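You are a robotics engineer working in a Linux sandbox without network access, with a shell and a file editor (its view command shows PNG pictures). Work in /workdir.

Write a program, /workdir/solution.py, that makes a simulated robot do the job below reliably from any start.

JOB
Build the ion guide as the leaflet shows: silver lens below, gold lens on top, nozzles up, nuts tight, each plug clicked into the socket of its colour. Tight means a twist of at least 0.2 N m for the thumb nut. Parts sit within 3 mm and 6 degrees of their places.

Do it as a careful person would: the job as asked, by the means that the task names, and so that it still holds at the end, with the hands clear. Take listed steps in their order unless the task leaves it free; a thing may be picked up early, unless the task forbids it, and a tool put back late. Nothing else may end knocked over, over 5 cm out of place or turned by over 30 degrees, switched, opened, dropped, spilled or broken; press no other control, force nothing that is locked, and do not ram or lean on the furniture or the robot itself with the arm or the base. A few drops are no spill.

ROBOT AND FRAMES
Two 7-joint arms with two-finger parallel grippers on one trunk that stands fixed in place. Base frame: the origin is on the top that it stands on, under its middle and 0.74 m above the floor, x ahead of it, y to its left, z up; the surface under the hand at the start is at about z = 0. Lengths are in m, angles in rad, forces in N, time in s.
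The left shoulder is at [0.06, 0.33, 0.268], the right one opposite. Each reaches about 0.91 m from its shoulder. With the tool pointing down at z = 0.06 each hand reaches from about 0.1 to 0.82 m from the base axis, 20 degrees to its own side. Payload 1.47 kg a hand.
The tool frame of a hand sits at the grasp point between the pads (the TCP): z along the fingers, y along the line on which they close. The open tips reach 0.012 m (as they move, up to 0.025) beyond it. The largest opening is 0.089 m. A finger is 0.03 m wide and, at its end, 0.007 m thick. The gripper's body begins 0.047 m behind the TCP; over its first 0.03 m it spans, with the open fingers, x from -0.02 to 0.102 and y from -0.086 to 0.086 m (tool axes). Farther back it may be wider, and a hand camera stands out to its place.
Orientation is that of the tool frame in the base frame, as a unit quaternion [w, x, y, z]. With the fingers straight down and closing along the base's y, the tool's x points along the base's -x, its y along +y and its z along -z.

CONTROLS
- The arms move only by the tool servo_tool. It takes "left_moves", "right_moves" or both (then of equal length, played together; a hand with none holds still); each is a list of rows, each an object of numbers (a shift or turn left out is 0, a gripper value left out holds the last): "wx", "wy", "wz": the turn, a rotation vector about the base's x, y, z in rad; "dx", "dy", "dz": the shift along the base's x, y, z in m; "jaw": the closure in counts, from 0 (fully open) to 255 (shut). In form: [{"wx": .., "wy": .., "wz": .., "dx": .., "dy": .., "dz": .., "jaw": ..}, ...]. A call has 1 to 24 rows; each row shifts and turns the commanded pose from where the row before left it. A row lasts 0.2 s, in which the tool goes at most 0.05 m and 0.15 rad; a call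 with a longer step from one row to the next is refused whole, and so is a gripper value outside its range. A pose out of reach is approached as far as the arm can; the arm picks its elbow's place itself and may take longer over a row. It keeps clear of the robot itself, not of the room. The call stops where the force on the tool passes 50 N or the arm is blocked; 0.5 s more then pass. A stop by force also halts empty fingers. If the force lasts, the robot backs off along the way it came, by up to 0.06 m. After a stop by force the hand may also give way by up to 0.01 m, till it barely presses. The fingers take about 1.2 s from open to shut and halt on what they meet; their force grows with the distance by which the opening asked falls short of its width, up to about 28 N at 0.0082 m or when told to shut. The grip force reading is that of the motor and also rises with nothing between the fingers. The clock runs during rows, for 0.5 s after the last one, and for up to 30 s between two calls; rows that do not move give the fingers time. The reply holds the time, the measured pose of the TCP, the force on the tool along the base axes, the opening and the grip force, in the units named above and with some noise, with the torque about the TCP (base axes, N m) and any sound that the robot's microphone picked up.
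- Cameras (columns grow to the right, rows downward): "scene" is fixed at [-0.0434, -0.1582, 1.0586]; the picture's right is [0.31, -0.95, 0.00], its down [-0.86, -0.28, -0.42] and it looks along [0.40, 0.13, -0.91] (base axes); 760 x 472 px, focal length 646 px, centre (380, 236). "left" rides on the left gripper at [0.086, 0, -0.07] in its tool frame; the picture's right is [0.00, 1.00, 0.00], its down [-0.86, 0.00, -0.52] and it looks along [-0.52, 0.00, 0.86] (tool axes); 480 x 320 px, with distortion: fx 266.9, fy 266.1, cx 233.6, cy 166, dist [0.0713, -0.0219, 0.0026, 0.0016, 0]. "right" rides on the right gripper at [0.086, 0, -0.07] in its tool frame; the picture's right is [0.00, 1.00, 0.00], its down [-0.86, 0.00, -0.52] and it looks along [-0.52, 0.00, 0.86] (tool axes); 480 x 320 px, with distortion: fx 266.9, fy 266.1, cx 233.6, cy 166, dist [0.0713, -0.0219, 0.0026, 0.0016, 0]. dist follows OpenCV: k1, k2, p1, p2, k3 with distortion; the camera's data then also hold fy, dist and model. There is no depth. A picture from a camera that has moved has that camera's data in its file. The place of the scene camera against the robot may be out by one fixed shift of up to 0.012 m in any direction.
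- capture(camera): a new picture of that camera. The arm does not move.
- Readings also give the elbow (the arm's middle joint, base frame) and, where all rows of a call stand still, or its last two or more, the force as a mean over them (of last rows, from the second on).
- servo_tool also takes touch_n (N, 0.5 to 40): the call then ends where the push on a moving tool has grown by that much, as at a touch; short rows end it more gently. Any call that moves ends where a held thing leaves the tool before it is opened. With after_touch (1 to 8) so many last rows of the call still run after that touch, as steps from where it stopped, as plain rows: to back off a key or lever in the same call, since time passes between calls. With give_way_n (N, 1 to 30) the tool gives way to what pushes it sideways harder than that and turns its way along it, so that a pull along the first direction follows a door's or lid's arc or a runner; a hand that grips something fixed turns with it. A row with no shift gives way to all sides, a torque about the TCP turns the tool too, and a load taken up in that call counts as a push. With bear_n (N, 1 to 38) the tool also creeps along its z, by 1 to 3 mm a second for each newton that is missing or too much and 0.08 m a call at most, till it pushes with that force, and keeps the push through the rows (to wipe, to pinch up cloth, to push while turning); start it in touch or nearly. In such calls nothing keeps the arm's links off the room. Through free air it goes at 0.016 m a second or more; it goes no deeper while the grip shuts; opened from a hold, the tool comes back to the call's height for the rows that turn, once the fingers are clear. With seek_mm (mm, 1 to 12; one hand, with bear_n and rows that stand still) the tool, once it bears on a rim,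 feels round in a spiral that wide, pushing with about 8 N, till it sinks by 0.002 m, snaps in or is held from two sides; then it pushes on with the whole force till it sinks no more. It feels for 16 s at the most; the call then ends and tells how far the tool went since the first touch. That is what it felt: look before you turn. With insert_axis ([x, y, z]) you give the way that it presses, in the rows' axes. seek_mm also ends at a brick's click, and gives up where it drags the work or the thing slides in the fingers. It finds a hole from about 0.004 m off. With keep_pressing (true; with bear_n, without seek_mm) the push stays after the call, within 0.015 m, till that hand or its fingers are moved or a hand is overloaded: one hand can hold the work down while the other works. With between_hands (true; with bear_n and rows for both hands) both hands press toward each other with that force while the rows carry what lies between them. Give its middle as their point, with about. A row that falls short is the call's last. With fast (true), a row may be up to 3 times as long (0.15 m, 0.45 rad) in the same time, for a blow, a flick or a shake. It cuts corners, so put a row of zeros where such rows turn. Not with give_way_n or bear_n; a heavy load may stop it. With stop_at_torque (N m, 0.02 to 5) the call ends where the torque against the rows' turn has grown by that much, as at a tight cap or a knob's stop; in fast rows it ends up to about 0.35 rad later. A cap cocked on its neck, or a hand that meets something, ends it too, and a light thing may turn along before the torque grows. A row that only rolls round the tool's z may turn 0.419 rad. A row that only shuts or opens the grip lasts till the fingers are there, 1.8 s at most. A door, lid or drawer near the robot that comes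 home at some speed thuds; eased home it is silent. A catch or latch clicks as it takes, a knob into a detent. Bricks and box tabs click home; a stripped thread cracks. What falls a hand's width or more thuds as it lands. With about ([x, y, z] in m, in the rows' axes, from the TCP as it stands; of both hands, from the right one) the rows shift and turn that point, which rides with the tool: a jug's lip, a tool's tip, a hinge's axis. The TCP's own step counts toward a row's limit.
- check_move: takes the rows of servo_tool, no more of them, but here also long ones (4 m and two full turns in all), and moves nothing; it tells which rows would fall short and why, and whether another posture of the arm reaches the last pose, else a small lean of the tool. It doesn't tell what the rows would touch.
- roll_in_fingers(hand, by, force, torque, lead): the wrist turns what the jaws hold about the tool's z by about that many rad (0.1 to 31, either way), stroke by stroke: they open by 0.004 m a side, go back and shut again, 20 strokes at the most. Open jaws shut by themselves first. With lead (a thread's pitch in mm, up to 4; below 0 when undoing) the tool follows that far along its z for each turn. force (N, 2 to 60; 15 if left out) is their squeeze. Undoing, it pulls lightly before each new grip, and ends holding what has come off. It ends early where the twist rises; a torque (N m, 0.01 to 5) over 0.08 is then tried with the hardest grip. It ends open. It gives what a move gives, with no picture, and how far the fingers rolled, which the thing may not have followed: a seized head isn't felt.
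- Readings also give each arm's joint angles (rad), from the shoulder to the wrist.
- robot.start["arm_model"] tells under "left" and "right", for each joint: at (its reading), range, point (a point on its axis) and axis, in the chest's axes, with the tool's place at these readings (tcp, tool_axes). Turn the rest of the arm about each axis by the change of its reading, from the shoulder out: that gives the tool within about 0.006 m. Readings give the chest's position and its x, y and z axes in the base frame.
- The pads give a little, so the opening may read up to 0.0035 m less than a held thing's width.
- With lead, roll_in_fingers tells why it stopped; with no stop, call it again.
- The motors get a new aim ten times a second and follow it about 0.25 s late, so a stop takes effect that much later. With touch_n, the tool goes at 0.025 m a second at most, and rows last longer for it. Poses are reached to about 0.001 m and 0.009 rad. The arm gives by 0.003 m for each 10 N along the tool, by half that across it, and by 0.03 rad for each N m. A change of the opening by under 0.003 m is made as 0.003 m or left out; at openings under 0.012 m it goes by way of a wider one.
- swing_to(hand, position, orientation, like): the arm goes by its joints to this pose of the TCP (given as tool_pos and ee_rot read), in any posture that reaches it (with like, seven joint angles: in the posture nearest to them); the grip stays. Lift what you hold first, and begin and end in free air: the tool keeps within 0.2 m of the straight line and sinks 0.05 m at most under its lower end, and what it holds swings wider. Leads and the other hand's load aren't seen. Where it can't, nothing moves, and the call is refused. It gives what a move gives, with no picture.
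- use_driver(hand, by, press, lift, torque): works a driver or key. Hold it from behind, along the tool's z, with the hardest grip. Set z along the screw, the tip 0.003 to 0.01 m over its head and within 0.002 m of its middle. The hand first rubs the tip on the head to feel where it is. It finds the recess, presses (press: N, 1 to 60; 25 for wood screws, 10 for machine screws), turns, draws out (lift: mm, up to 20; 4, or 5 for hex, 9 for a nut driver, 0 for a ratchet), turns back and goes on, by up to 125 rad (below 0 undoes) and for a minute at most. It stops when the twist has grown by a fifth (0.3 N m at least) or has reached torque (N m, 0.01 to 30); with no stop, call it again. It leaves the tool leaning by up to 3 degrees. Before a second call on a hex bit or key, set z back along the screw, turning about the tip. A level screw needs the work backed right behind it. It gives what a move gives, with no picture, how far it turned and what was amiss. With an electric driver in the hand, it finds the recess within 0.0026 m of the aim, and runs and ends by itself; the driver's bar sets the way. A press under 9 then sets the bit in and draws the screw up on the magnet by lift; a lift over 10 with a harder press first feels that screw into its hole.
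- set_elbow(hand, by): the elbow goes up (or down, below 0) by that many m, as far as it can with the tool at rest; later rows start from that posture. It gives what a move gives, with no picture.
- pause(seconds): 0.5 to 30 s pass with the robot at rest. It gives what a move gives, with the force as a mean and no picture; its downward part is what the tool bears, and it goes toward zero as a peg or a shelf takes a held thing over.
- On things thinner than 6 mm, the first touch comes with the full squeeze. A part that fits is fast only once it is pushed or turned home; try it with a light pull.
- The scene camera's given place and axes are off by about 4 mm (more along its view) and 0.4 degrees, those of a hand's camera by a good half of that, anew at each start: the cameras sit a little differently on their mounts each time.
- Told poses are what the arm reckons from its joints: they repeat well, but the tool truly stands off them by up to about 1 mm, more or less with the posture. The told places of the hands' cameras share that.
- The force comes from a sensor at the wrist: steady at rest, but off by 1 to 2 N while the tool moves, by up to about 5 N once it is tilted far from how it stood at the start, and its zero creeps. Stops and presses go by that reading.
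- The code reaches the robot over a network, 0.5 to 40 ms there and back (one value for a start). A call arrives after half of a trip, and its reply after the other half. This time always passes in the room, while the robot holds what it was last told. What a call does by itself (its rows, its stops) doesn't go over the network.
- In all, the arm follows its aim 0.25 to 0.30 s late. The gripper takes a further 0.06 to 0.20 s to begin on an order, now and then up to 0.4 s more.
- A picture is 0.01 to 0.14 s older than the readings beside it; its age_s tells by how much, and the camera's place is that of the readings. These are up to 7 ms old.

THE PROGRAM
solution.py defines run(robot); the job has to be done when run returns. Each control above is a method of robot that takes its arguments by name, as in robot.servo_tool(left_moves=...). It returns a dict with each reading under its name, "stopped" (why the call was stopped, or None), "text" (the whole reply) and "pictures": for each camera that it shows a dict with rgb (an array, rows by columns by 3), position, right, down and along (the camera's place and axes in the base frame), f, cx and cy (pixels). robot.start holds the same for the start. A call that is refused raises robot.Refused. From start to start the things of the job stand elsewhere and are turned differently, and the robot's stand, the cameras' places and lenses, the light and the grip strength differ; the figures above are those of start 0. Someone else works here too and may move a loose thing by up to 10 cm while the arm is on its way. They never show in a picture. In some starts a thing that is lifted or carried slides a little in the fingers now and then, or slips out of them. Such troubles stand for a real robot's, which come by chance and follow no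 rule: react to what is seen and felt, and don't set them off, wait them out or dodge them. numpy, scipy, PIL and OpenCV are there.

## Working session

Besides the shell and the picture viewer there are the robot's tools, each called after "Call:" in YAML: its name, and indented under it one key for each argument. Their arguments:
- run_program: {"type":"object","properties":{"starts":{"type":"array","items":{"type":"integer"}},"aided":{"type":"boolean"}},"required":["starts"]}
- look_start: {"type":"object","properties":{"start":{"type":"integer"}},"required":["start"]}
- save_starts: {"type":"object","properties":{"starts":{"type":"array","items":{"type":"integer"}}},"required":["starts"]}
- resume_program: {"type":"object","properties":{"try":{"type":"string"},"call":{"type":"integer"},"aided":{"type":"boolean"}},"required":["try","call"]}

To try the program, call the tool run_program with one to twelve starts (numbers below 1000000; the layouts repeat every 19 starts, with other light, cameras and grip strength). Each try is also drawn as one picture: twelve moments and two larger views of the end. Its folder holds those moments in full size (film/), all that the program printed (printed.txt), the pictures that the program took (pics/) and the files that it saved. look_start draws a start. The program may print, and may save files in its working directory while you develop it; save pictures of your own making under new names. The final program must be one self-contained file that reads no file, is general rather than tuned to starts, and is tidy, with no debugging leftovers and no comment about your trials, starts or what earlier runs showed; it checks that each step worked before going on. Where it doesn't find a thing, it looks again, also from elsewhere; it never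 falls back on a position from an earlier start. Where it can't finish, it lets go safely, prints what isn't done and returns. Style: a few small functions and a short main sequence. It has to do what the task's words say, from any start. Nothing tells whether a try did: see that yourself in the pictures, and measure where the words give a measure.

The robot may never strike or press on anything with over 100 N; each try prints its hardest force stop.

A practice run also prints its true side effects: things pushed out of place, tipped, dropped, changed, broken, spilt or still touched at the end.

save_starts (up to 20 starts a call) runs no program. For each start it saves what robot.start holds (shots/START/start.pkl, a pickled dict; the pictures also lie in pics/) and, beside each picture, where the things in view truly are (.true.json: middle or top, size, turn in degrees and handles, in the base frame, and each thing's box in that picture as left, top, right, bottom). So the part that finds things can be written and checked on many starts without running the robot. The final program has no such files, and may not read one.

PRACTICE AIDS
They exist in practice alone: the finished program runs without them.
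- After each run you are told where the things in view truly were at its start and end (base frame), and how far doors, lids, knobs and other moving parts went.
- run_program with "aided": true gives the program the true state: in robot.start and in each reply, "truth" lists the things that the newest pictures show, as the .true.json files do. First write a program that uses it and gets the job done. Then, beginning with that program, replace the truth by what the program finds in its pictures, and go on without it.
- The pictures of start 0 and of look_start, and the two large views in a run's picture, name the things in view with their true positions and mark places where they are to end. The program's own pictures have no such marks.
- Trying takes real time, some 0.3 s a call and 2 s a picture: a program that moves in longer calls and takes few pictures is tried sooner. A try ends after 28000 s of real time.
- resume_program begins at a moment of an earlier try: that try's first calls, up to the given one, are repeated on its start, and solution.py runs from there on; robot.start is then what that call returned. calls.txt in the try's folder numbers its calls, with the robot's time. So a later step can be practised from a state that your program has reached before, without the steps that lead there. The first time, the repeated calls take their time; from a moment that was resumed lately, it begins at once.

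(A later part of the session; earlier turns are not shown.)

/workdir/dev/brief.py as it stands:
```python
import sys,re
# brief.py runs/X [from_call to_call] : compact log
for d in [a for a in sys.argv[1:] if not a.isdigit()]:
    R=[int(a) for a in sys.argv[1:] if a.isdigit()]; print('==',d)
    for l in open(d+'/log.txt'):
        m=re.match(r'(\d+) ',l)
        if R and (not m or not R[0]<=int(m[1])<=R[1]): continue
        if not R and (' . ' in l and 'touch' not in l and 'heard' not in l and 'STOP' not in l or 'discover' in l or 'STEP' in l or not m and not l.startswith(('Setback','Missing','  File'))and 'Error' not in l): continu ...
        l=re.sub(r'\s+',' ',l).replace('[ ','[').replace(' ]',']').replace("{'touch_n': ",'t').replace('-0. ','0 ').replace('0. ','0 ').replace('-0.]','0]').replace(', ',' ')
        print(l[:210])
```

```bash
cd /workdir && wc -l src/* && python dev/brief.py runs/031_start136 195 231
```

```text
  164 src/a_geometry.py
  126 src/b_parts.py
  216 src/c_vision.py
  202 src/d_arm.py
   95 src/e_bench.py
  278 src/f_plan.py
  192 src/g_look.py
  237 src/h_skills.py
  135 src/i_main.py
 1645 total
== runs/031_start136
195 263 . servo r [0 0 -10.] t6} -> [238.3 63.4 59.6] F [-0.5 -0.8 0.3] Tz 0.02 w 0.0136 STOP touch {'stopped in row 6 (right hand)': "the force on the tool changed by as much as was asked; the commanded pose n
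196 263 . servo r [0 0 5.] -> [238.4 63.2 64.8] F [-0.3 -0.4 0.1] Tz 0.0 w 0.0136 
197 264 . servo r [0.9 -0.5 0.9] -> [239.6 62.6 65.9] F [-0.5 -0.4 0.0] Tz 0.01 w 0.0136 
198 266 . servo r [0 0 -10.] t6} -> [239. 62.6 59.6] F [-1.2 -0.6 0.2] Tz -0.01 w 0.0136 STOP touch {'stopped in row 6 (right hand)': "the force on the tool changed by as much as was asked; the commanded pose n
199 270 . servo r [0 0 0] {'bear_n': 28 'seek_mm': 3 'insert_axis': [0 0 -1]} -> [237. 63.8 48.9] F [-0.3 -0.1 1.0] Tz 0.02 w 0.0136 STOP it sank and bears again or is held from two sides {'the right tool went 
200 271 . servo r [0 0 0] 193 -> [237. 63.8 48.8] F [-0.6 -0.4 0.2] Tz 0.01 w 0.0215 
201 272 . servo r [0 0 253.1] -> [237.2 63.7 122.5] F [-0.4 -0.7 0.2] Tz 0.03 w 0.0215 {'right hand out of reach approached as far as the arm can': 'row 2 (row 2: the arm would meet the other arm; short by 0.01
201 272 STEP 1 install blue plug 
201 272 PICK blue plug left c3.0 w28 tilt 0.80 at [0.205 -0.26 0.029] J[1.1 0.5 -0.2 1.3 0.9 1.5 -1.9] 
202 276 . servo r [0 0 157.5] t15} -> [236.9 64.1 123.] F [-0.4 -0.8 0.1] Tz 0.04 w 0.0215 {'right hand out of reach approached as far as the arm can': 'row 1 (row 1: the arm would meet the other arm; short by 
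202 276 RECOVER Blocked('the right hand did not get through') 
202 276 PICK blue plug right c3.8 w28 tilt 0.80 at [0.205 -0.26 0.029] J[1.5 -1.1 -0.6 2.4 -0.4 1.9 -2.4] 
203 280 . servo r [0 0 157.] t15} -> [236.9 64.1 123.] F [-0.5 -0.7 0.0] Tz 0.03 w 0.0215 {'right hand out of reach approached as far as the arm can': 'row 1 (row 1: the arm would meet the other arm; short by 0
203 280 RECOVER Blocked('the right hand did not get through') 
203 280 PICK blue plug left c5.0 w28 tilt 0.97 at [0.204 -0.261 0.028] J[1.2 0.4 0 1.3 0.3 1.4 -1.6] 
204 284 . servo r [0 0 157.] t15} -> [236.9 64.1 123.] F [-0.4 -0.7 0.2] Tz 0.03 w 0.0215 {'right hand out of reach approached as far as the arm can': 'row 1 (row 1: the arm would meet the other arm; short by 0
204 284 RECOVER Blocked('the right hand did not get through') 
204 284 PICK blue plug right c2.6 w28 tilt -0.60 at [0.195 -0.264 0.03] J[0.4 -0.5 0 2.3 0 1.9 0.] 
205 295 . servo r [0 0 157.] t15} -> [236.9 64.1 123.] F [-0.5 -0.7 0.1] Tz 0.04 w 0.0215 {'right hand out of reach approached as far as the arm can': 'row 1 (row 1: the arm would meet the other arm; short by 0
205 295 RECOVER Blocked('the right hand did not get through') 
205 295 PICK blue plug left c2.9 w28 tilt -0.30 at [0.192 -0.266 0.029] J[1.1 0.4 0 1.3 0.3 1.4 1.5] 
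206 312 . servo r [0 0 157.] t15} -> [236.9 64.1 123.] F [-0.5 -0.7 -0.1] Tz 0.03 w 0.0215 {'right hand out of reach approached as far as the arm can': 'row 1 (row 1: the arm would meet the other arm; short by 
206 312 RECOVER Blocked('the right hand did not get through') 
206 312 PICK blue plug left c3.9 w28 tilt -0.68 at [0.197 -0.264 0.03] J[1. 0.5 0 1.3 0.7 1.4 1.3] 
207 330 . servo r [0 0 157.] t15} -> [236.9 64.1 123.] F [-0.4 -0.6 0.1] Tz 0.03 w 0.0215 {'right hand out of reach approached as far as the arm can': 'row 1 (row 1: the arm would meet the other arm; short by 0
207 330 RECOVER Blocked('the right hand did not get through') 
207 330 PICK blue plug right c4.2 w28 tilt -0.30 at [0.197 -0.264 0.029] J[0.4 -0.8 0 2.5 0 1.8 0.] 
208 348 . servo r [0 0 157.] t15} -> [236.9 64.1 123.] F [-0.3 -0.6 0.1] Tz 0.01 w 0.0215 {'right hand out of reach approached as far as the arm can': 'row 1 (row 1: the arm would meet the other arm; short by 0
208 348 RECOVER Blocked('the right hand did not get through') 
208 348 PICK blue plug right c5.7 w45 tilt -0.68 at [0.189 -0.272 0.03] J[-0.4 -0.7 0 2.5 0.5 1.9 0.7] 
209 367 . servo r [0 0 157.] t15} -> [236.9 64.1 123.] F [-0.6 -0.6 0.0] Tz 0.03 w 0.0215 {'right hand out of reach approached as far as the arm can': 'row 1 (row 1: the arm would meet the other arm; short by 0
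209 367 RECOVER Blocked('the right hand did not get through') 
209 367 PICK blue plug right c6.6 w45 tilt 0.97 at [0.192 -0.279 0.028] J[0.5 -1. -0.9 2.5 0.1 1.8 -1.9] 
210 392 . servo r [0 0 157.] t15} -> [236.9 64.1 123.] F [-0.4 -0.8 0.1] Tz 0.03 w 0.0215 {'right hand out of reach approached as far as the arm can': 'row 1 (row 1: the arm would meet the other arm; short by 0
210 392 RECOVER Blocked('the right hand did not get through') 
210 392 PICK blue plug right c6.8 w45 tilt 0.80 at [0.185 -0.261 0.029] J[0.7 -0.6 0.5 2.4 -0.3 1.8 2.2] 
211 411 . servo r [0 0 157.] t15} -> [236.9 64.1 123.] F [-0.5 -0.6 0.2] Tz 0.02 w 0.0215 {'right hand out of reach approached as far as the arm can': 'row 1 (row 1: the arm would meet the other arm; short by 0
211 411 RECOVER Blocked('the right hand did not get through') 
211 411 PICK blue plug left c7.6 w45 tilt 0.97 at [0.183 -0.257 0.028] J[0.7 0 0.7 1.9 -0.1 0.9 0.3] 
212 442 . servo r [0 0 157.] t15} -> [236.9 64.1 123.] F [-0.4 -0.6 0.0] Tz 0.03 w 0.0215 {'right hand out of reach approached as far as the arm can': 'row 1 (row 1: the arm would meet the other arm; short by 0
212 442 RECOVER Blocked('the right hand did not get through') 
212 442 PICK blue plug right c8.4 w45 tilt 0.80 at [0.191 -0.274 0.029] J[0.2 -0.7 -0.5 2.5 0.3 1.8 -2.2] 
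213 459 . servo r [0 0 157.] t15} -> [236.9 64.1 123.] F [-0.5 -0.6 0.1] Tz 0.03 w 0.0215 {'right hand out of reach approached as far as the arm can': 'row 1 (row 1: the arm would meet the other arm; short by 0
213 459 RECOVER Blocked('the right hand did not get through') 
213 459 PICK blue plug right c8.7 w45 tilt 0.97 at [0.183 -0.257 0.028] J[0.1 -1.2 0.5 2.5 0.2 1.7 1.5] 
214 488 . servo r [0 0 157.] t15} -> [236.9 64.1 123.] F [-0.3 -0.6 0.3] Tz 0.02 w 0.0215 {'right hand out of reach approached as far as the arm can': 'row 1 (row 1: the arm would meet the other arm; short by 0
214 488 RECOVER Blocked('the right hand did not get through') 
214 488 PICK blue plug left c9.4 w45 tilt 0.80 at [0.185 -0.261 0.029] J[1.2 -0.1 0.2 2.3 -0.6 0.2 0.7] 
215 508 . servo r [0 0 157.] t15} -> [236.9 64.1 123.] F [-0.5 -0.7 0.3] Tz 0.03 w 0.0215 {'right hand out of reach approached as far as the arm can': 'row 1 (row 1: the arm would meet the other arm; short by 0
215 508 RECOVER Blocked('the right hand did not get through') 
215 508 RECOVER Missing('the blue plug is not where it should be') 
216 524 . servo r [0 0 157.] t15} -> [236.9 64.1 123.] F [-0.4 -0.7 0.2] Tz 0.03 w 0.0215 {'right hand out of reach approached as far as the arm can': 'row 1 (row 1: the arm would meet the other arm; short by 0
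217 524 . servo r [0 0 157.] t15} -> [236.9 64.1 123.] F [-0.5 -0.7 0.4] Tz 0.04 w 0.0215 {'right hand out of reach approached as far as the arm can': 'row 1 (row 1: the arm would meet the other arm; short by 0
218 525 . servo r [0 0 157.] t15} -> [236.9 64.1 123.] F [-0.3 -0.7 0.4] Tz 0.02 w 0.0215 {'right hand out of reach approached as far as the arm can': 'row 1 (row 1: the arm would meet the other arm; short by 0
219 526 . servo r [0 0 157.] t15} -> [236.9 64.1 123.] F [-0.3 -0.8 0.3] Tz 0.03 w 0.0215 {'right hand out of reach approached as far as the arm can': 'row 1 (row 1: the arm would meet the other arm; short by 0
220 526 . servo r [0 0 157.] t15} -> [236.9 64.1 123.] F [-0.5 -0.6 0.3] Tz 0.03 w 0.0215 {'right hand out of reach approached as far as the arm can': 'row 1 (row 1: the arm would meet the other arm; short by 0
221 527 . servo r [0 0 157.] t15} -> [236.9 64.1 123.] F [-0.5 -0.7 0.3] Tz 0.04 w 0.0215 {'right hand out of reach approached as far as the arm can': 'row 1 (row 1: the arm would meet the other arm; short by 0
222 528 . servo r [0 0 157.] t15} -> [236.9 64.1 123.] F [-0.5 -0.6 0.4] Tz 0.03 w 0.0215 {'right hand out of reach approached as far as the arm can': 'row 1 (row 1: the arm would meet the other arm; short by 0
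223 529 . servo r [0 0 157.] t15} -> [236.9 64.1 123.] F [-0.6 -0.6 0.3] Tz 0.03 w 0.0215 {'right hand out of reach approached as far as the arm can': 'row 1 (row 1: the arm would meet the other arm; short by 0
224 530 . servo r [0 0 157.] t15} -> [236.9 64.1 123.] F [-0.5 -0.9 0.3] Tz 0.05 w 0.0215 {'right hand out of reach approached as far as the arm can': 'row 1 (row 1: the arm would meet the other arm; short by 0
225 530 . servo r [0 0 157.] t15} -> [236.9 64.1 123.] F [-0.6 -0.9 0.3] Tz 0.05 w 0.0215 {'right hand out of reach approached as far as the arm can': 'row 1 (row 1: the arm would meet the other arm; short by 0
226 531 . servo r [0 0 157.] t15} -> [236.9 64.1 123.] F [-0.5 -0.7 0.2] Tz 0.03 w 0.0215 {'right hand out of reach approached as far as the arm can': 'row 1 (row 1: the arm would meet the other arm; short by 0
227 532 . servo r [0 0 157.] t15} -> [236.9 64.1 123.] F [-0.5 -0.6 0.2] Tz 0.03 w 0.0215 {'right hand out of reach approached as far as the arm can': 'row 1 (row 1: the arm would meet the other arm; short by 0
228 533 . servo r [0 0 157.] t15} -> [236.9 64.1 123.] F [-0.5 -0.8 0.4] Tz 0.04 w 0.0215 {'right hand out of reach approached as far as the arm can': 'row 1 (row 1: the arm would meet the other arm; short by 0
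229 533 . servo r [0 0 157.] t15} -> [236.9 64.1 123.] F [-0.4 -0.6 0.3] Tz 0.02 w 0.0215 {'right hand out of reach approached as far as the arm can': 'row 1 (row 1: the arm would meet the other arm; short by 0
230 534 . servo r [0 0 157.] t15} -> [236.9 64.1 123.] F [-0.5 -0.9 0.1] Tz 0.05 w 0.0215 {'right hand out of reach approached as far as the arm can': 'row 1 (row 1: the arm would meet the other arm; short by 0
231 535 . servo r [0 0 157.] t15} -> [236.9 64.1 123.] F [-0.5 -0.9 0.1] Tz 0.05 w 0.0215 {'right hand out of reach approached as far as the arm can': 'row 1 (row 1: the arm would meet the other arm; short by 0
231 535 Traceback (most recent call last): 
231 535 END 
```

```bash
cd /workdir && cat src/a_geometry.py src/b_parts.py src/c_vision.py
```

```text
"""Builds the ion guide: finds the parts with the hand cameras and stacks them in the leaflet's order."""
import collections
import contextlib
import copy
import functools
import itertools
import math
import re

import cv2
import numpy as np
from scipy import fft
from scipy.spatial.transform import Rotation


# ---------------------------------------------------------------- poses (4 x 4 matrices, metres)

def frame(axes=np.eye(3), origin=(0, 0, 0)):
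    pose = np.eye(4)
    pose[:3, :3], pose[:3, 3] = axes, origin
    return pose


def twist(v):
    """The pose of a shift v[:3] and a rotation vector v[3:]."""
    return frame(cv2.Rodrigues(np.array(v[3:6], float))[0], v[:3])


def shift(x=0.0, y=0.0, z=0.0):
    return frame(origin=(x, y, z))


def spin(angle):
    return twist([0, 0, 0, 0, 0, angle])


def pitch(angle):
    return twist([0, 0, 0, 0, angle, 0])


def inverse(pose):
    return np.linalg.inv(pose)


def apply(pose, points):
    return np.asarray(points) @ pose[:3, :3].T + pose[:3, 3]


def length(v):
    return np.linalg.norm(v, axis=-1)


def turn_between(a, b):
    """The rotation vector, in the base frame, that turns pose a into pose b."""
    return Rotation.from_matrix(b[:3, :3] @ a[:3, :3].T).as_rotvec()


def halfway(a, b):
    return frame(twist([0, 0, 0, *turn_between(a, b) / 2])[:3, :3] @ a[:3, :3], (a + b)[:3, 3] / 2)


def wrap(angle):
    return (angle + np.pi) % (2 * np.pi) - np.pi


# ---------------------------------------------------------------- shapes

def block(size_x, size_y, corner, z0, z1, x=0, y=0):
    """An upright block with rounded corners, given in mm."""
    return np.array([x, y, (z0 + z1) / 2, size_x / 2, size_y / 2, (z1 - z0) / 2, corner]) / 1000


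def post(diameter, z0, z1, x=0, y=0):
    return block(diameter, diameter, diameter / 2, z0, z1, x, y)


def rims(solid, step=0.004):
    """Points on the lower and upper rim of a block, and the rim's direction at each."""
    hx, hy, hz, radius = solid[3:]
    a = np.radians(np.arange(0, 91, 5) + 90 * np.arange(4)[:, None])
    corners = np.array([[1, 1], [-1, 1], [-1, -1], [1, -1]])[:, None] * [hx - radius, hy - radius]
    ring = (corners + radius * np.stack([np.cos(a), np.sin(a)], -1)).reshape(-1, 2)
    ring, a = np.vstack([ring, ring[:1]]), np.append(a, 2 * np.pi)
    run = np.append(0, np.cumsum(length(np.diff(ring, axis=0))))
    count = int(np.clip(run[-1] / step, 20, 120))
    at = (np.arange(count) + 0.5) * run[-1] / count
    x, y, a = (np.tile(np.interp(at, run, v), 2) for v in (ring[:, 0], ring[:, 1], a))
    return solid[:3] + np.c_[x, y, np.repeat([-hz, hz], count)], np.c_[-np.sin(a), np.cos(a), 0 * a]


def skin(solid):
    """Points on a block's rims and on eight upright lines between them."""
    points = rims(solid)[0]
    feet = np.array_split(points, 2)[0][::len(points) // 16]
    return np.vstack([points, *(feet + [0, 0, z] for z in np.arange(0.008, 2 * solid[5], 0.008))])


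def flanks(solid, eye):
    """Points on the two upright lines that bound a block as seen from the eye."""
    hx, hy, hz, radius = solid[3:]
    heights = np.linspace(-hz, hz, int(np.clip(hz / 0.0015, 3, 40)) + 2)[1:-1]
    lines = [np.zeros((0, 3))]
    for sign in np.array([[1, 1], [-1, 1], [-1, -1], [1, -1]]):
        centre = solid[:2] + sign * [hx - radius, hy - radius]
        sight = eye[:2] - centre
        if length(sight) > radius:
            for a in np.arctan2(sight[1], sight[0]) + np.array([1, -1]) * np.arccos(radius / length(sight)):
                normal = np.array([np.cos(a), np.sin(a)])
                if (normal * sign > 0).all():
                    lines.append(np.c_[np.tile(centre + radius * normal, (len(heights), 1)), solid[2] + heights])
    return np.vstack(lines)


def depth_in(local, size):
    """Signed distance of points, given in a block's own frame, from its surface."""
    q = np.abs(local) - size[..., :3]
    x, y, z = q[..., 0] + size[..., 3], q[..., 1] + size[..., 3], q[..., 2]
    flat = np.hypot(np.maximum(x, 0), np.maximum(y, 0)) + np.minimum(np.maximum(x, y), 0) - size[..., 3]
    return np.hypot(np.maximum(flat, 0), np.maximum(z, 0)) + np.minimum(np.maximum(flat, z), 0)


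class Shape:
    """A rigid body made of blocks, with round holes. Dim blocks show no edges that can be trusted."""

    def __init__(self, solids, holes=(), dim=()):
        self.solids, self.clear = np.array([*solids, *dim]), solids
        outlines = [rims(s) for s in [*solids, *holes]]
        self.points, self.tangents = (np.vstack(part) for part in zip(*outlines))
        self.skin = np.vstack([skin(s) for s in self.solids])
        self.middle = (self.skin.min(0) + self.skin.max(0)) / 2
        self.extent = self.skin.max(0) - self.middle
        self.radius = length(self.skin - self.middle).max()

    def edges(self, eye):
        sides = np.vstack([flanks(s, eye) for s in self.clear])
        return np.vstack([self.points, sides]), np.vstack([self.tangents, np.tile([0, 0, 1], (len(sides), 1))])

    def distance(self, points):
        return depth_in(points - self.solids[:, None, :3], self.solids[:, None, 3:]).min(0)

    def hides(self, eye, points):
        """Which points the body hides from the eye."""
        start, half, sight = eye - self.solids[:, :3], self.solids[:, 3:6], points - eye + 1e-12
        enter, leave = 0.0, 1.0
        for axis in range(3):
            ends = [(side * half[:, axis] - start[:, axis])[:, None] / sight[:, axis] for side in (-1, 1)]
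            enter, leave = np.maximum(enter, np.minimum(*ends)), np.minimum(leave, np.maximum(*ends))
        k, n = np.nonzero(enter < leave)
        along = enter[k, n] + np.linspace(0.1, 0.9, 5)[:, None] * (leave - enter)[k, n]
        inside = depth_in(start[k] + along[..., None] * sight[n], self.solids[k, 3:]).min(0) < -0.0002
        return np.bincount(n[inside], minlength=len(points)) > 0


def clearance(shape, pose, bodies, enough=0.03):
    """How far a shape stays from the bodies (shape, pose), up to `enough`."""
    gap, middle = enough, apply(pose, shape.middle)
    for other, place in bodies:
        if math.dist(middle, apply(place, other.middle)) < shape.radius + other.radius + gap:
            relative = inverse(place) @ pose
            for a, b, a_to_b in ((shape, other, relative), (other, shape, inverse(relative))):
                points = apply(a_to_b, a.skin)
                near = points[(np.abs(points - b.middle) < b.extent + gap).all(1)]
                gap = min(gap, b.distance(near).min()) if len(near) else gap
    return gap


# ---------------------------------------------------------------- the things on the table (mm)

STUD_X, SOCKET_X, SOCKET_Y = 45, 26, -48
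ROD_HOLES, RACK_BORES = list(itertools.product((-10.6, 10.6), repeat=2)), (-69, -23, 23, 69)
LENS = Shape([block(114, 50, 18, 0, 4), post(20, 4, 12)],
             [post(6.8, 0, 4, -STUD_X), post(6.8, 0, 4, STUD_X), post(8, 0, 12)])
PLUG = Shape([post(4.8, 1, 9), post(13.4, 9.6, 32)])
SHAPES = {
    "flange": Shape([post(130.6, 17.2, 18), post(6, 18, 178, -STUD_X), post(6, 18, 178, STUD_X),
                     post(14, 18, 28, -SOCKET_X, SOCKET_Y), post(14, 18, 28, SOCKET_X, SOCKET_Y)],
                    [post(8, 0, 18), post(5.4, 18, 28, -SOCKET_X, SOCKET_Y), post(5.4, 18, 28, SOCKET_X, SOCKET_Y)],
                    [post(130.4, 0, 17.2)]),
    "silver lens": LENS, "gold lens": LENS, "red plug": PLUG, "blue plug": PLUG,
    "yoke": Shape([block(114, 50, 18, 0, 10)], [post(6.8, 0, 10, -STUD_X), post(6.8, 0, 10, STUD_X), post(12, 0, 10),
                                                *(post(8.7, 0, 10, x, y) for x, y in ROD_HOLES)]),
    "spacer": Shape([post(16.7, 0, 12)], [post(6.6, 0, 12)]),
    "rod": Shape([post(5.4, 0, 108), post(8, 2, 106), post(16, 11, 99)]),
    "nut": Shape([post(15, 0, 8), post(26.3, 8, 20)], [post(6.6, 0, 20)]),
    "rack": Shape([block(186, 50, 8, 0, 24)], [post(17, 3, 24, x) for x in RACK_BORES]),
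    "leaflet": Shape([block(324, 420, 1, -4, 0, 162)]),
    "stand": Shape([block(90, 40, 6, 0, 14)], [post(5.8, 0, 14, -25), post(5.8, 0, 14, 25)]),
    "tray": Shape([block(140, 150, 1, 0, 4), block(8, 136, 1, 4, 15, -25), block(8, 136, 1, 4, 15, 25)]),
}
STOCK = ["leaflet", "flange", "gold lens", *["yoke"] * 2, "silver lens", "tray", "rack", "stand",
         *["nut"] * 2, *["spacer"] * 4, "red plug", "blue plug"]
FIXTURES = ("leaflet", "flange", "rack", "stand")
RACK_SLOTS = [shift(x / 1000, 0, 0.003) for x in RACK_BORES]
STAND_SLOTS = [shift(x, 0, 0.005) for x in (-0.025, 0.025)]
TRAY_HEIGHT, STUD_TOP, LEAFLET_SLOPE = 0.015, 0.178, 0.955
ON_STUDS, PLUGS = ("silver lens", "gold lens", "yoke", "spacer", "nut"), ("red plug", "blue plug")
ROUND_SOCKETS = {kind: skin(post(19, 16, 30, x, SOCKET_Y)) for kind, x in zip(PLUGS, (-SOCKET_X, SOCKET_X))}
ROBOT_FEET = Shape([post(90, 0, 45), block(130, 60, 5, 45, 100, -10), post(50, 100, 1000, -20),
                    *(part for y in (-330, 330) for part in (post(126, 0, 10, 60, y), post(92, 10, 200, 60, y),
                                                             block(60, 60, 5, 0, 70, -10, y)))])
# The wall behind the table, from the leaflet's foot.
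WALL = Shape([block(400, 1600, 1, 0, 800, 395)])
# The room round its own feet, mast and shoulders that the robot keeps a hand out of.
ROBOT_BERTH = Shape([post(100, 0, 45), block(140, 70, 10, 45, 105, -10), post(62, 100, 1000, -20),
                     *(block(128, 116, 2, 0, 45, 57, y) for y in (-330, 330)),
                     *(post(*size, 60, y) for y in (-330, 330)
                       for size in ((122, 45, 90), (106, 90, 205), (194, 205, 335)))])

# Lowest and highest brightness, red over green and green over blue (logarithms), against the table's.
PAINTS = {
    "red": [(-1.6, 0.45, -0.3), (0.6, 2.5, 0.3)], "blue": [(-1.6, -0.5, -2.5), (0.6, 0.1, -0.33)],
    "gold": [(-1.4, -0.05, 0.3), (1.0, 0.6, 3.0)], "tan": [(-1.2, 0.09, 0.13), (0.6, 0.35, 0.5)],
    "cream": [(0.1, 0.0, 0.0), (2.0, 0.16, 0.2)], "silver": [(-0.4, -0.02, -0.04), (2.0, 0.14, 0.1)],
    "dark": [(-4.0, -0.1, -0.12), (-0.38, 0.16, 0.14)],
}


def patch(kind, index, *scales):
    """Rings of points inside one of a thing's blocks."""
    solid = SHAPES[kind].solids[index]
    rim = np.array_split(rims(solid)[0], 2)[1]
    return np.vstack([solid[:3] + (rim - solid[:3]) * [s, s, 0.5] for s in scales])


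# Where each thing shows which paint, and how much that counts in telling it.
PLUG_BODY, PLUG_PIN = (np.outer(np.linspace(*ends, 7), [0, 0, 0.001]) for ends in ((12, 30), (3, 7)))
COLOURS = {
    "flange": {"red": (patch("flange", 3, 0.6), 0.6), "blue": (patch("flange", 4, 0.6), 0.6)},
    "red plug": {"red": (PLUG_BODY, 1), "gold": (PLUG_PIN, 0.4)},
    "blue plug": {"blue": (PLUG_BODY, 1), "gold": (PLUG_PIN, 0.4)},
    "silver lens": {"silver": (patch("silver lens", 0, 0.6, 0.85), 1)},
    "gold lens": {"gold": (patch("gold lens", 0, 0.6, 0.85), 1)},
    "yoke": {"cream": (patch("yoke", 0, 0.7, 0.85), 0.8)},
    "spacer": {"tan": (patch("spacer", 0, 0.72), 1)},
    "nut": {"dark": (patch("nut", 1, 0.5, 0.8), 1)},
    "rod": {},
    "rack": {"dark": (patch("rack", 0, 0.85), 1)},
    "stand": {"dark": (patch("stand", 0, 0.8), 1)},
    "tray": {"dark": (patch("tray", 0, 0.95), 1)},
    "leaflet": {"cream": (patch("leaflet", 0, 0.97) * [0.3, 1, 1], 1)},
}


def lying(radius, middle):
    return shift(z=radius) @ pitch(-np.pi / 2) @ shift(z=-middle)


def turns(count, span=2 * np.pi):
    return np.arange(count) * span / count


# How each thing may rest, the usual way first: its pose, the height of the outline that shows best from above,
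# and the turns to try.
UPRIGHT, UPSIDE_DOWN = np.eye(4), twist([0, 0, 0, np.pi, 0, 0])
LENS_RESTS = [(pose, top, turns(30, np.pi)) for pose, top in
              ((shift(z=TRAY_HEIGHT), TRAY_HEIGHT + 0.004), (UPRIGHT, 0.004), (shift(z=0.012) @ UPSIDE_DOWN, 0.012))]
PLUG_RESTS = [(lying(0.007, 0.021), 0.007, turns(18)), (shift(z=0.033) @ UPSIDE_DOWN, 0.024, [0])]
RESTS = {
    "leaflet": [(pitch(-LEAFLET_SLOPE), 0.0, np.radians(np.arange(-24, 25, 2)))],
    "flange": [(UPRIGHT, 0.018, turns(48))],
    "tray": [(UPRIGHT, 0.004, turns(36, np.pi))],
    "rack": [(UPRIGHT, 0.024, turns(45, np.pi))],
    "stand": [(UPRIGHT, 0.014, turns(24, np.pi))],
    "silver lens": LENS_RESTS, "gold lens": LENS_RESTS, "red plug": PLUG_RESTS, "blue plug": PLUG_RESTS,
    "yoke": [(UPRIGHT, 0.010, turns(30, np.pi))],
    "nut": [(UPRIGHT, 0.020, [0]), (shift(z=0.020) @ UPSIDE_DOWN, 0.012, [0]),
            (lying(0.0135, 0.014), 0.0135, turns(18))],
    "spacer": [(UPRIGHT, 0.012, [0]), (lying(0.0085, 0.006), 0.0085, turns(12, np.pi))],
    "rod": [(lying(0.008, 0.054), 0.008, turns(36, np.pi))],
}
# The heights on which a fallen part may lie: on the table or a low thing, and on the plates of the stack.
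LEDGES, STACK_LEDGES = (0.0, 0.011, 0.022), (0.044, 0.144, 0.160)
LEANING_IN_BORE = [spin(turn) @ shift(-0.006, 0, 0.014) @ pitch(lean) for lean in (0.54, 0.79) for turn in turns(20)]


def fingertip(opening):
    """How far the fingertips reach beyond the TCP at an opening."""
    return np.sqrt(0.055 ** 2 - ((opening - 0.018) / 2) ** 2) - 0.030


@functools.lru_cache(maxsize=None)
def fingers(opening_mm):
    tip, gap = 1000 * fingertip(opening_mm / 1000), opening_mm / 2
    return Shape([block(size_x, outer - inner, 1, tip - top, tip - bottom, 0, side * (gap + (outer + inner) / 2))
                  for side in (-1, 1) for size_x, inner, outer, bottom, top in
                  ((30, 0, 7, 0, 12), (30, 0, 13, 12, 60), (38, 2, 42, 46, 85), (22, 40, min(53, 88 - gap), 55, 100))])


HAND = Shape([block(54, 108, 10, -81, -47, 5), block(98, 108, 10, -150, -81, -8), post(96, -295, -150),
              block(52, 14, 1, -126, -82, 58), block(44, 36, 1, -100, -62, 91)])


# ---------------------------------------------------------------- pictures

def camera_pose(picture):
    axes = np.c_[picture["right"], picture["down"], picture["along"]]
    return frame(Rotation.from_matrix(axes).as_matrix(), picture["position"])


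class View:
    """One picture, with the tool's pose, the camera's pose on it and the bodies (shape, pose) that may hide things."""

    def __init__(self, picture, tool, mount, blockers):
        self.tool, self.mount, self.blockers = tool, mount, blockers
        self.focal = np.array([picture["f"], picture.get("fy", picture["f"])])
        self.centre = np.array([picture["cx"], picture["cy"]])
        self.distortion = np.array(picture.get("dist", np.zeros(5)), float)
        self.rgb = np.asarray(picture["rgb"], np.float32)
        self.size = np.array(self.rgb.shape[1::-1])
        self.smooth = cv2.GaussianBlur(self.rgb, (0, 0), 0.6)
        logs = np.log(self.smooth + 4)
        self.tones = np.dstack([logs.mean(-1), logs[..., 0] - logs[..., 1], logs[..., 1] - logs[..., 2]])

    @property
    def camera(self):
        return self.tool @ self.mount

    def balance(self, tint):
        """Makes the tones relative to the table's, whose tint in this camera is given."""
        self.tones -= tint
        bare = length(self.tones[..., 1:]) < 0.03
        if bare.any():
            self.tones[..., 0] -= np.percentile(self.tones[..., 0][bare], 60)

    def behind(self, bodies):
        view = copy.copy(self)
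        view.blockers = [*self.blockers, *bodies]
        return view

    def without_paint(self, points):
        """A copy that has no colour within the outline of some points."""
        view = copy.copy(self)
        outline = cv2.convexHull(self.pixels(points).clip(-500, 1500).round().astype(np.int32))
        view.tones = cv2.fillConvexPoly(self.tones.copy(), outline, (0, 0, 0))
        return view

    def painted(self, paint):
        return cv2.inRange(self.tones, *np.array(PAINTS[paint])).astype(np.float32) / 255

    def project(self, points):
        """The pixels of points given in the camera's frame."""
        x, y = np.moveaxis(points[..., :2] / np.maximum(points[..., 2:], 1e-3), -1, 0)
        k1, k2, p1, p2 = self.distortion[:4]
        r = np.minimum(x * x + y * y, 1.5)
        g = 1 + r * (k1 + r * k2)
        bent = [x * g + 2 * p1 * x * y + p2 * (r + 2 * x * x), y * g + p1 * (r + 2 * y * y) + 2 * p2 * x * y]
        return np.stack(bent, -1) * self.focal + self.centre

    def pixels(self, points):
        return self.project(apply(inverse(self.camera), points))

    def sees(self, points, bodies=()):
        pixels = self.pixels(points)
        seen = ((pixels > 4) & (pixels < self.size - 5)).all(-1)
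        for shape, pose in [*self.blockers, *bodies]:
            back = inverse(pose)
            seen[seen] = ~shape.hides(apply(back, self.camera[:3, 3]), apply(back, points[seen]))
        return seen

    def outline(self, shape, pose):
        """The edge points of a shape that are in view, their pixels and the edges' normals in the picture."""
        points, tangents = shape.edges(apply(inverse(pose), self.camera[:3, 3]))
        seen = self.sees(apply(pose, points), [(shape, pose)])
        points, tangents = points[seen], tangents[seen]
        pixels = self.pixels(apply(pose, points))
        run = self.pixels(apply(pose, points + 1e-4 * tangents)) - pixels
        return points, pixels, run[:, ::-1] * [1, -1] / (length(run)[:, None] + 1e-12)

    def match(self, shape, pose, reach):
        """Looks across each edge of a shape, by up to reach pixels, for the edge in the picture."""
        points, pixels, normals = self.outline(shape, pose)
        if not len(points):
            return points, pixels, normals, np.zeros(0)
        steps = np.arange(-reach - 1, reach + 1.1, 0.5)
        lines = pixels[:, None] + steps[:, None] * normals[:, None]
        profile = sample(self.smooth, lines, cv2.INTER_CUBIC)
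        slope, steps = length(profile[:, 2:] - profile[:, :-2]), steps[1:-1]
        before, here, after = slope[:, :-2], slope[:, 1:-1], slope[:, 2:]
        merit = np.where((here >= before) & (here > after), np.sqrt(here) / (1 + (steps[1:-1] / reach) ** 2), 0)
        pick = np.arange(len(points)), merit.argmax(1)
        before, here, after = before[pick], here[pick], after[pick]
        offset = steps[1:-1][pick[1]] + 0.25 * (before - after) / np.minimum(before - 2 * here + after, -1e-6)
        strength = np.where(merit[pick] > 0, np.clip((here - 4) / 12, 0, 1), 0)
        return points, pixels + np.clip(offset, -reach, reach)[:, None] * normals, normals, strength


def sample(image, pixels, mode=cv2.INTER_LINEAR):
    return cv2.remap(image, np.asarray(pixels, np.float32), None, mode, borderMode=cv2.BORDER_REPLICATE)


def align(shape, views, seen_from, doubt, reaches=(6, 3, 1.5, 1.5)):
    """Fits a shape's edges to pictures. seen_from(v, view) is the shape's pose in a view's camera for the
    parameters v, and doubt tells how far each may be from zero. Gives v and the share of edges found."""
    v, doubt = np.zeros(len(doubt)), np.array(doubt)
    trust = len(views) * shape.radius / 0.0008  # neighbouring edge points err alike, so a small thing tells little
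    for reach in reaches:
        matches = [view.match(shape, view.camera @ seen_from(v, view), reach) for view in views]
        strength = np.concatenate([m[3] for m in matches])

        def misses(w):
            return np.concatenate([((view.project(apply(seen_from(w, view), points)) - pixels) * normals).sum(1)
                                   for view, (points, pixels, normals, _) in zip(views, matches)])

        slopes = np.stack([misses(v + 1e-5 * e) - misses(v) for e in np.eye(len(v))], 1) / 1e-5
        for _ in range(4):
            miss = misses(v)
            weighted = slopes.T * strength * trust / max(len(miss), 12) / (1 + (2 * miss / reach) ** 2) ** 2
            v = v - np.linalg.solve(weighted @ slopes + np.diag(doubt ** -2.0), weighted @ miss + v / doubt ** 2)
    return v, (strength * (np.abs(misses(v)) < 0.8)).sum() / max(len(strength), 12)


def refine(shape, pose, views, doubt):
    """The fitted pose of a shape; doubt is given for shifts along and turns about the base's axes."""
    about = shift(*apply(pose, shape.middle))
    rest = inverse(about) @ pose
    v, share = align(shape, views, lambda w, view: inverse(view.camera) @ about @ twist(w) @ rest, doubt)
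    return about @ twist(v) @ rest, share


def paint_share(kind, pose, views):
    """How much of a thing's paint shows where it should."""
    share = 1.0
    for paint, (spots, weight) in COLOURS[kind].items():
        points = apply(pose, spots)
        hits = np.concatenate([sample(v.painted(paint), v.pixels(points)[None])[0][v.sees(points)] for v in views])
        share *= 1 - weight + weight * (hits.sum() + 1) / (len(hits) + 1)
    return share


def table_tint(views):
    """The tones of the bare table in one camera's pictures."""
    points = grid(np.arange(0.12, 0.43, 0.02), np.arange(-0.5, 0.51, 0.02), 0).reshape(-1, 3)
    return np.median(np.vstack([sample(v.tones, v.pixels(points)[None])[0][v.sees(points)] for v in views]), 0)


def grid(xs, ys, z):
    return np.stack(np.broadcast_arrays(xs[None], ys[:, None], float(z)), -1)


# ---------------------------------------------------------------- finding things from above

TABLE_TOP, BACK_OF_TABLE = np.array([[-0.10, -0.68], [0.68, 0.68]]), np.array([[0.36, -0.6], [0.64, 0.6]])


def ground_maps(views, region, z, cell, paints, bodies):
    """Maps of a region of the level plane z, averaged over the views: edge directions, then each paint."""
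    step = round(0.012 / cell)
    xs, ys = (np.arange(low + (step - 1) / 2 * cell, high, step * cell) for low, high in region.T)
    points = grid(xs, ys, z)
    total = np.zeros((step * len(ys), step * len(xs), 3 + len(paints)), np.float32)
    for view in views:
        seen = view.sees(points.reshape(-1, 3), bodies).reshape(points.shape[:2])
        if not seen.any():
            continue
        x, y, w, h = cv2.boundingRect(cv2.dilate(seen.astype(np.uint8), None))
        size, window = (step * w, step * h), np.s_[y:y + h, x:x + w]
        pixels = np.clip(view.pixels(points[window]), -500, 1500).astype(np.float32)
        flat = cv2.resize(sample(view.smooth, cv2.resize(pixels, None, fx=2 * step, fy=2 * step)), size)
        gx, gy = (cv2.Sobel(flat, -1, *order, scale=1 / 8) for order in ((1, 0), (0, 1)))
        xx, yy, xy = (cv2.transform(v, np.ones((1, 3))) for v in (gx * gx, gy * gy, gx * gy))
        layers = [np.ones_like(xx), (xx - yy) / (xx + yy + 50), 2 * xy / (xx + yy + 50)]
        layers += [sample(view.painted(paint), cv2.resize(pixels, size)) for paint in paints]
        weight = cv2.resize(seen[window].astype(np.float32), size) ** 2
        total[step * y:step * (y + h), step * x:step * (x + w)] += np.dstack(layers) * weight[..., None]
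    return np.moveaxis(total[..., 1:] / np.maximum(total[..., :1], 0.9), -1, 0)


def overlap(spectrum, points, values, cell):
    """For every place on a map, the mean product of the map and a pattern of points put there."""
    pattern = np.zeros(spectrum.shape, np.complex64)
    column, row = np.round(points[:, :2] / cell).astype(int).T
    np.add.at(pattern, (row, column), values / len(points))
    return np.maximum(fft.ifft2(spectrum * fft.fft2(pattern).conj()).real, 0)


def score_map(kind, rest, views, region, bodies):
    """How well a thing's outline and colours fit at each place of a region, at its best turn there."""
    pose, z, angles = rest
    shape = SHAPES[kind]
    cell = 0.0015 if shape.radius < 0.03 else 0.003
    along, across, *paints = ground_maps(views, region, z, cell, COLOURS[kind], bodies)
    size = [fft.next_fast_len(n + int(shape.radius / cell)) for n in along.shape]
    edges, *paints = (fft.fft2(layer, size) for layer in [along + 1j * across, *paints])
    points, tangents = shape.edges(apply(inverse(pose), [0, 0, 10]))
    points, tangents = apply(pose, points), tangents @ pose[:3, :3].T
    keep = (points[:, 2] > z - 0.001) & (points[:, 2] < z + 0.011) & (np.abs(tangents[:, 2]) < 0.9)
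    direction = np.arctan2(tangents[keep, 1], tangents[keep, 0])
    best, best_angle = np.zeros((2, *size), np.float32)
    for angle in angles:
        score = overlap(edges, apply(spin(angle), points[keep]), -np.exp(2j * (direction + angle)), cell)
        for paint, (spots, weight) in zip(paints, COLOURS[kind].values()):
            score *= 1 - weight + weight * overlap(paint, apply(spin(angle) @ pose, spots), 1.0, cell)
        best_angle[score > best] = angle
        np.maximum(best, score, out=best)
    return best[:along.shape[0], :along.shape[1]], best_angle, cell


def candidates(kind, rest, views, region, bodies, most):
    """The likeliest poses in a region of a thing that rests in a certain way, as (score, pose)."""
    scores, angles, cell = score_map(kind, rest, views, region, bodies)
    rows, columns = np.indices(scores.shape)
    for _ in range(most):
        row, column = np.unravel_index(scores.argmax(), scores.shape)
        place = region[0] + cell * np.array([column, row])
        yield float(scores[row, column]), shift(*place) @ spin(angles[row, column]) @ rest[0]
        scores[np.hypot(rows - row, columns - column) * cell < min(0.8 * SHAPES[kind].radius, 0.04)] = 0
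```

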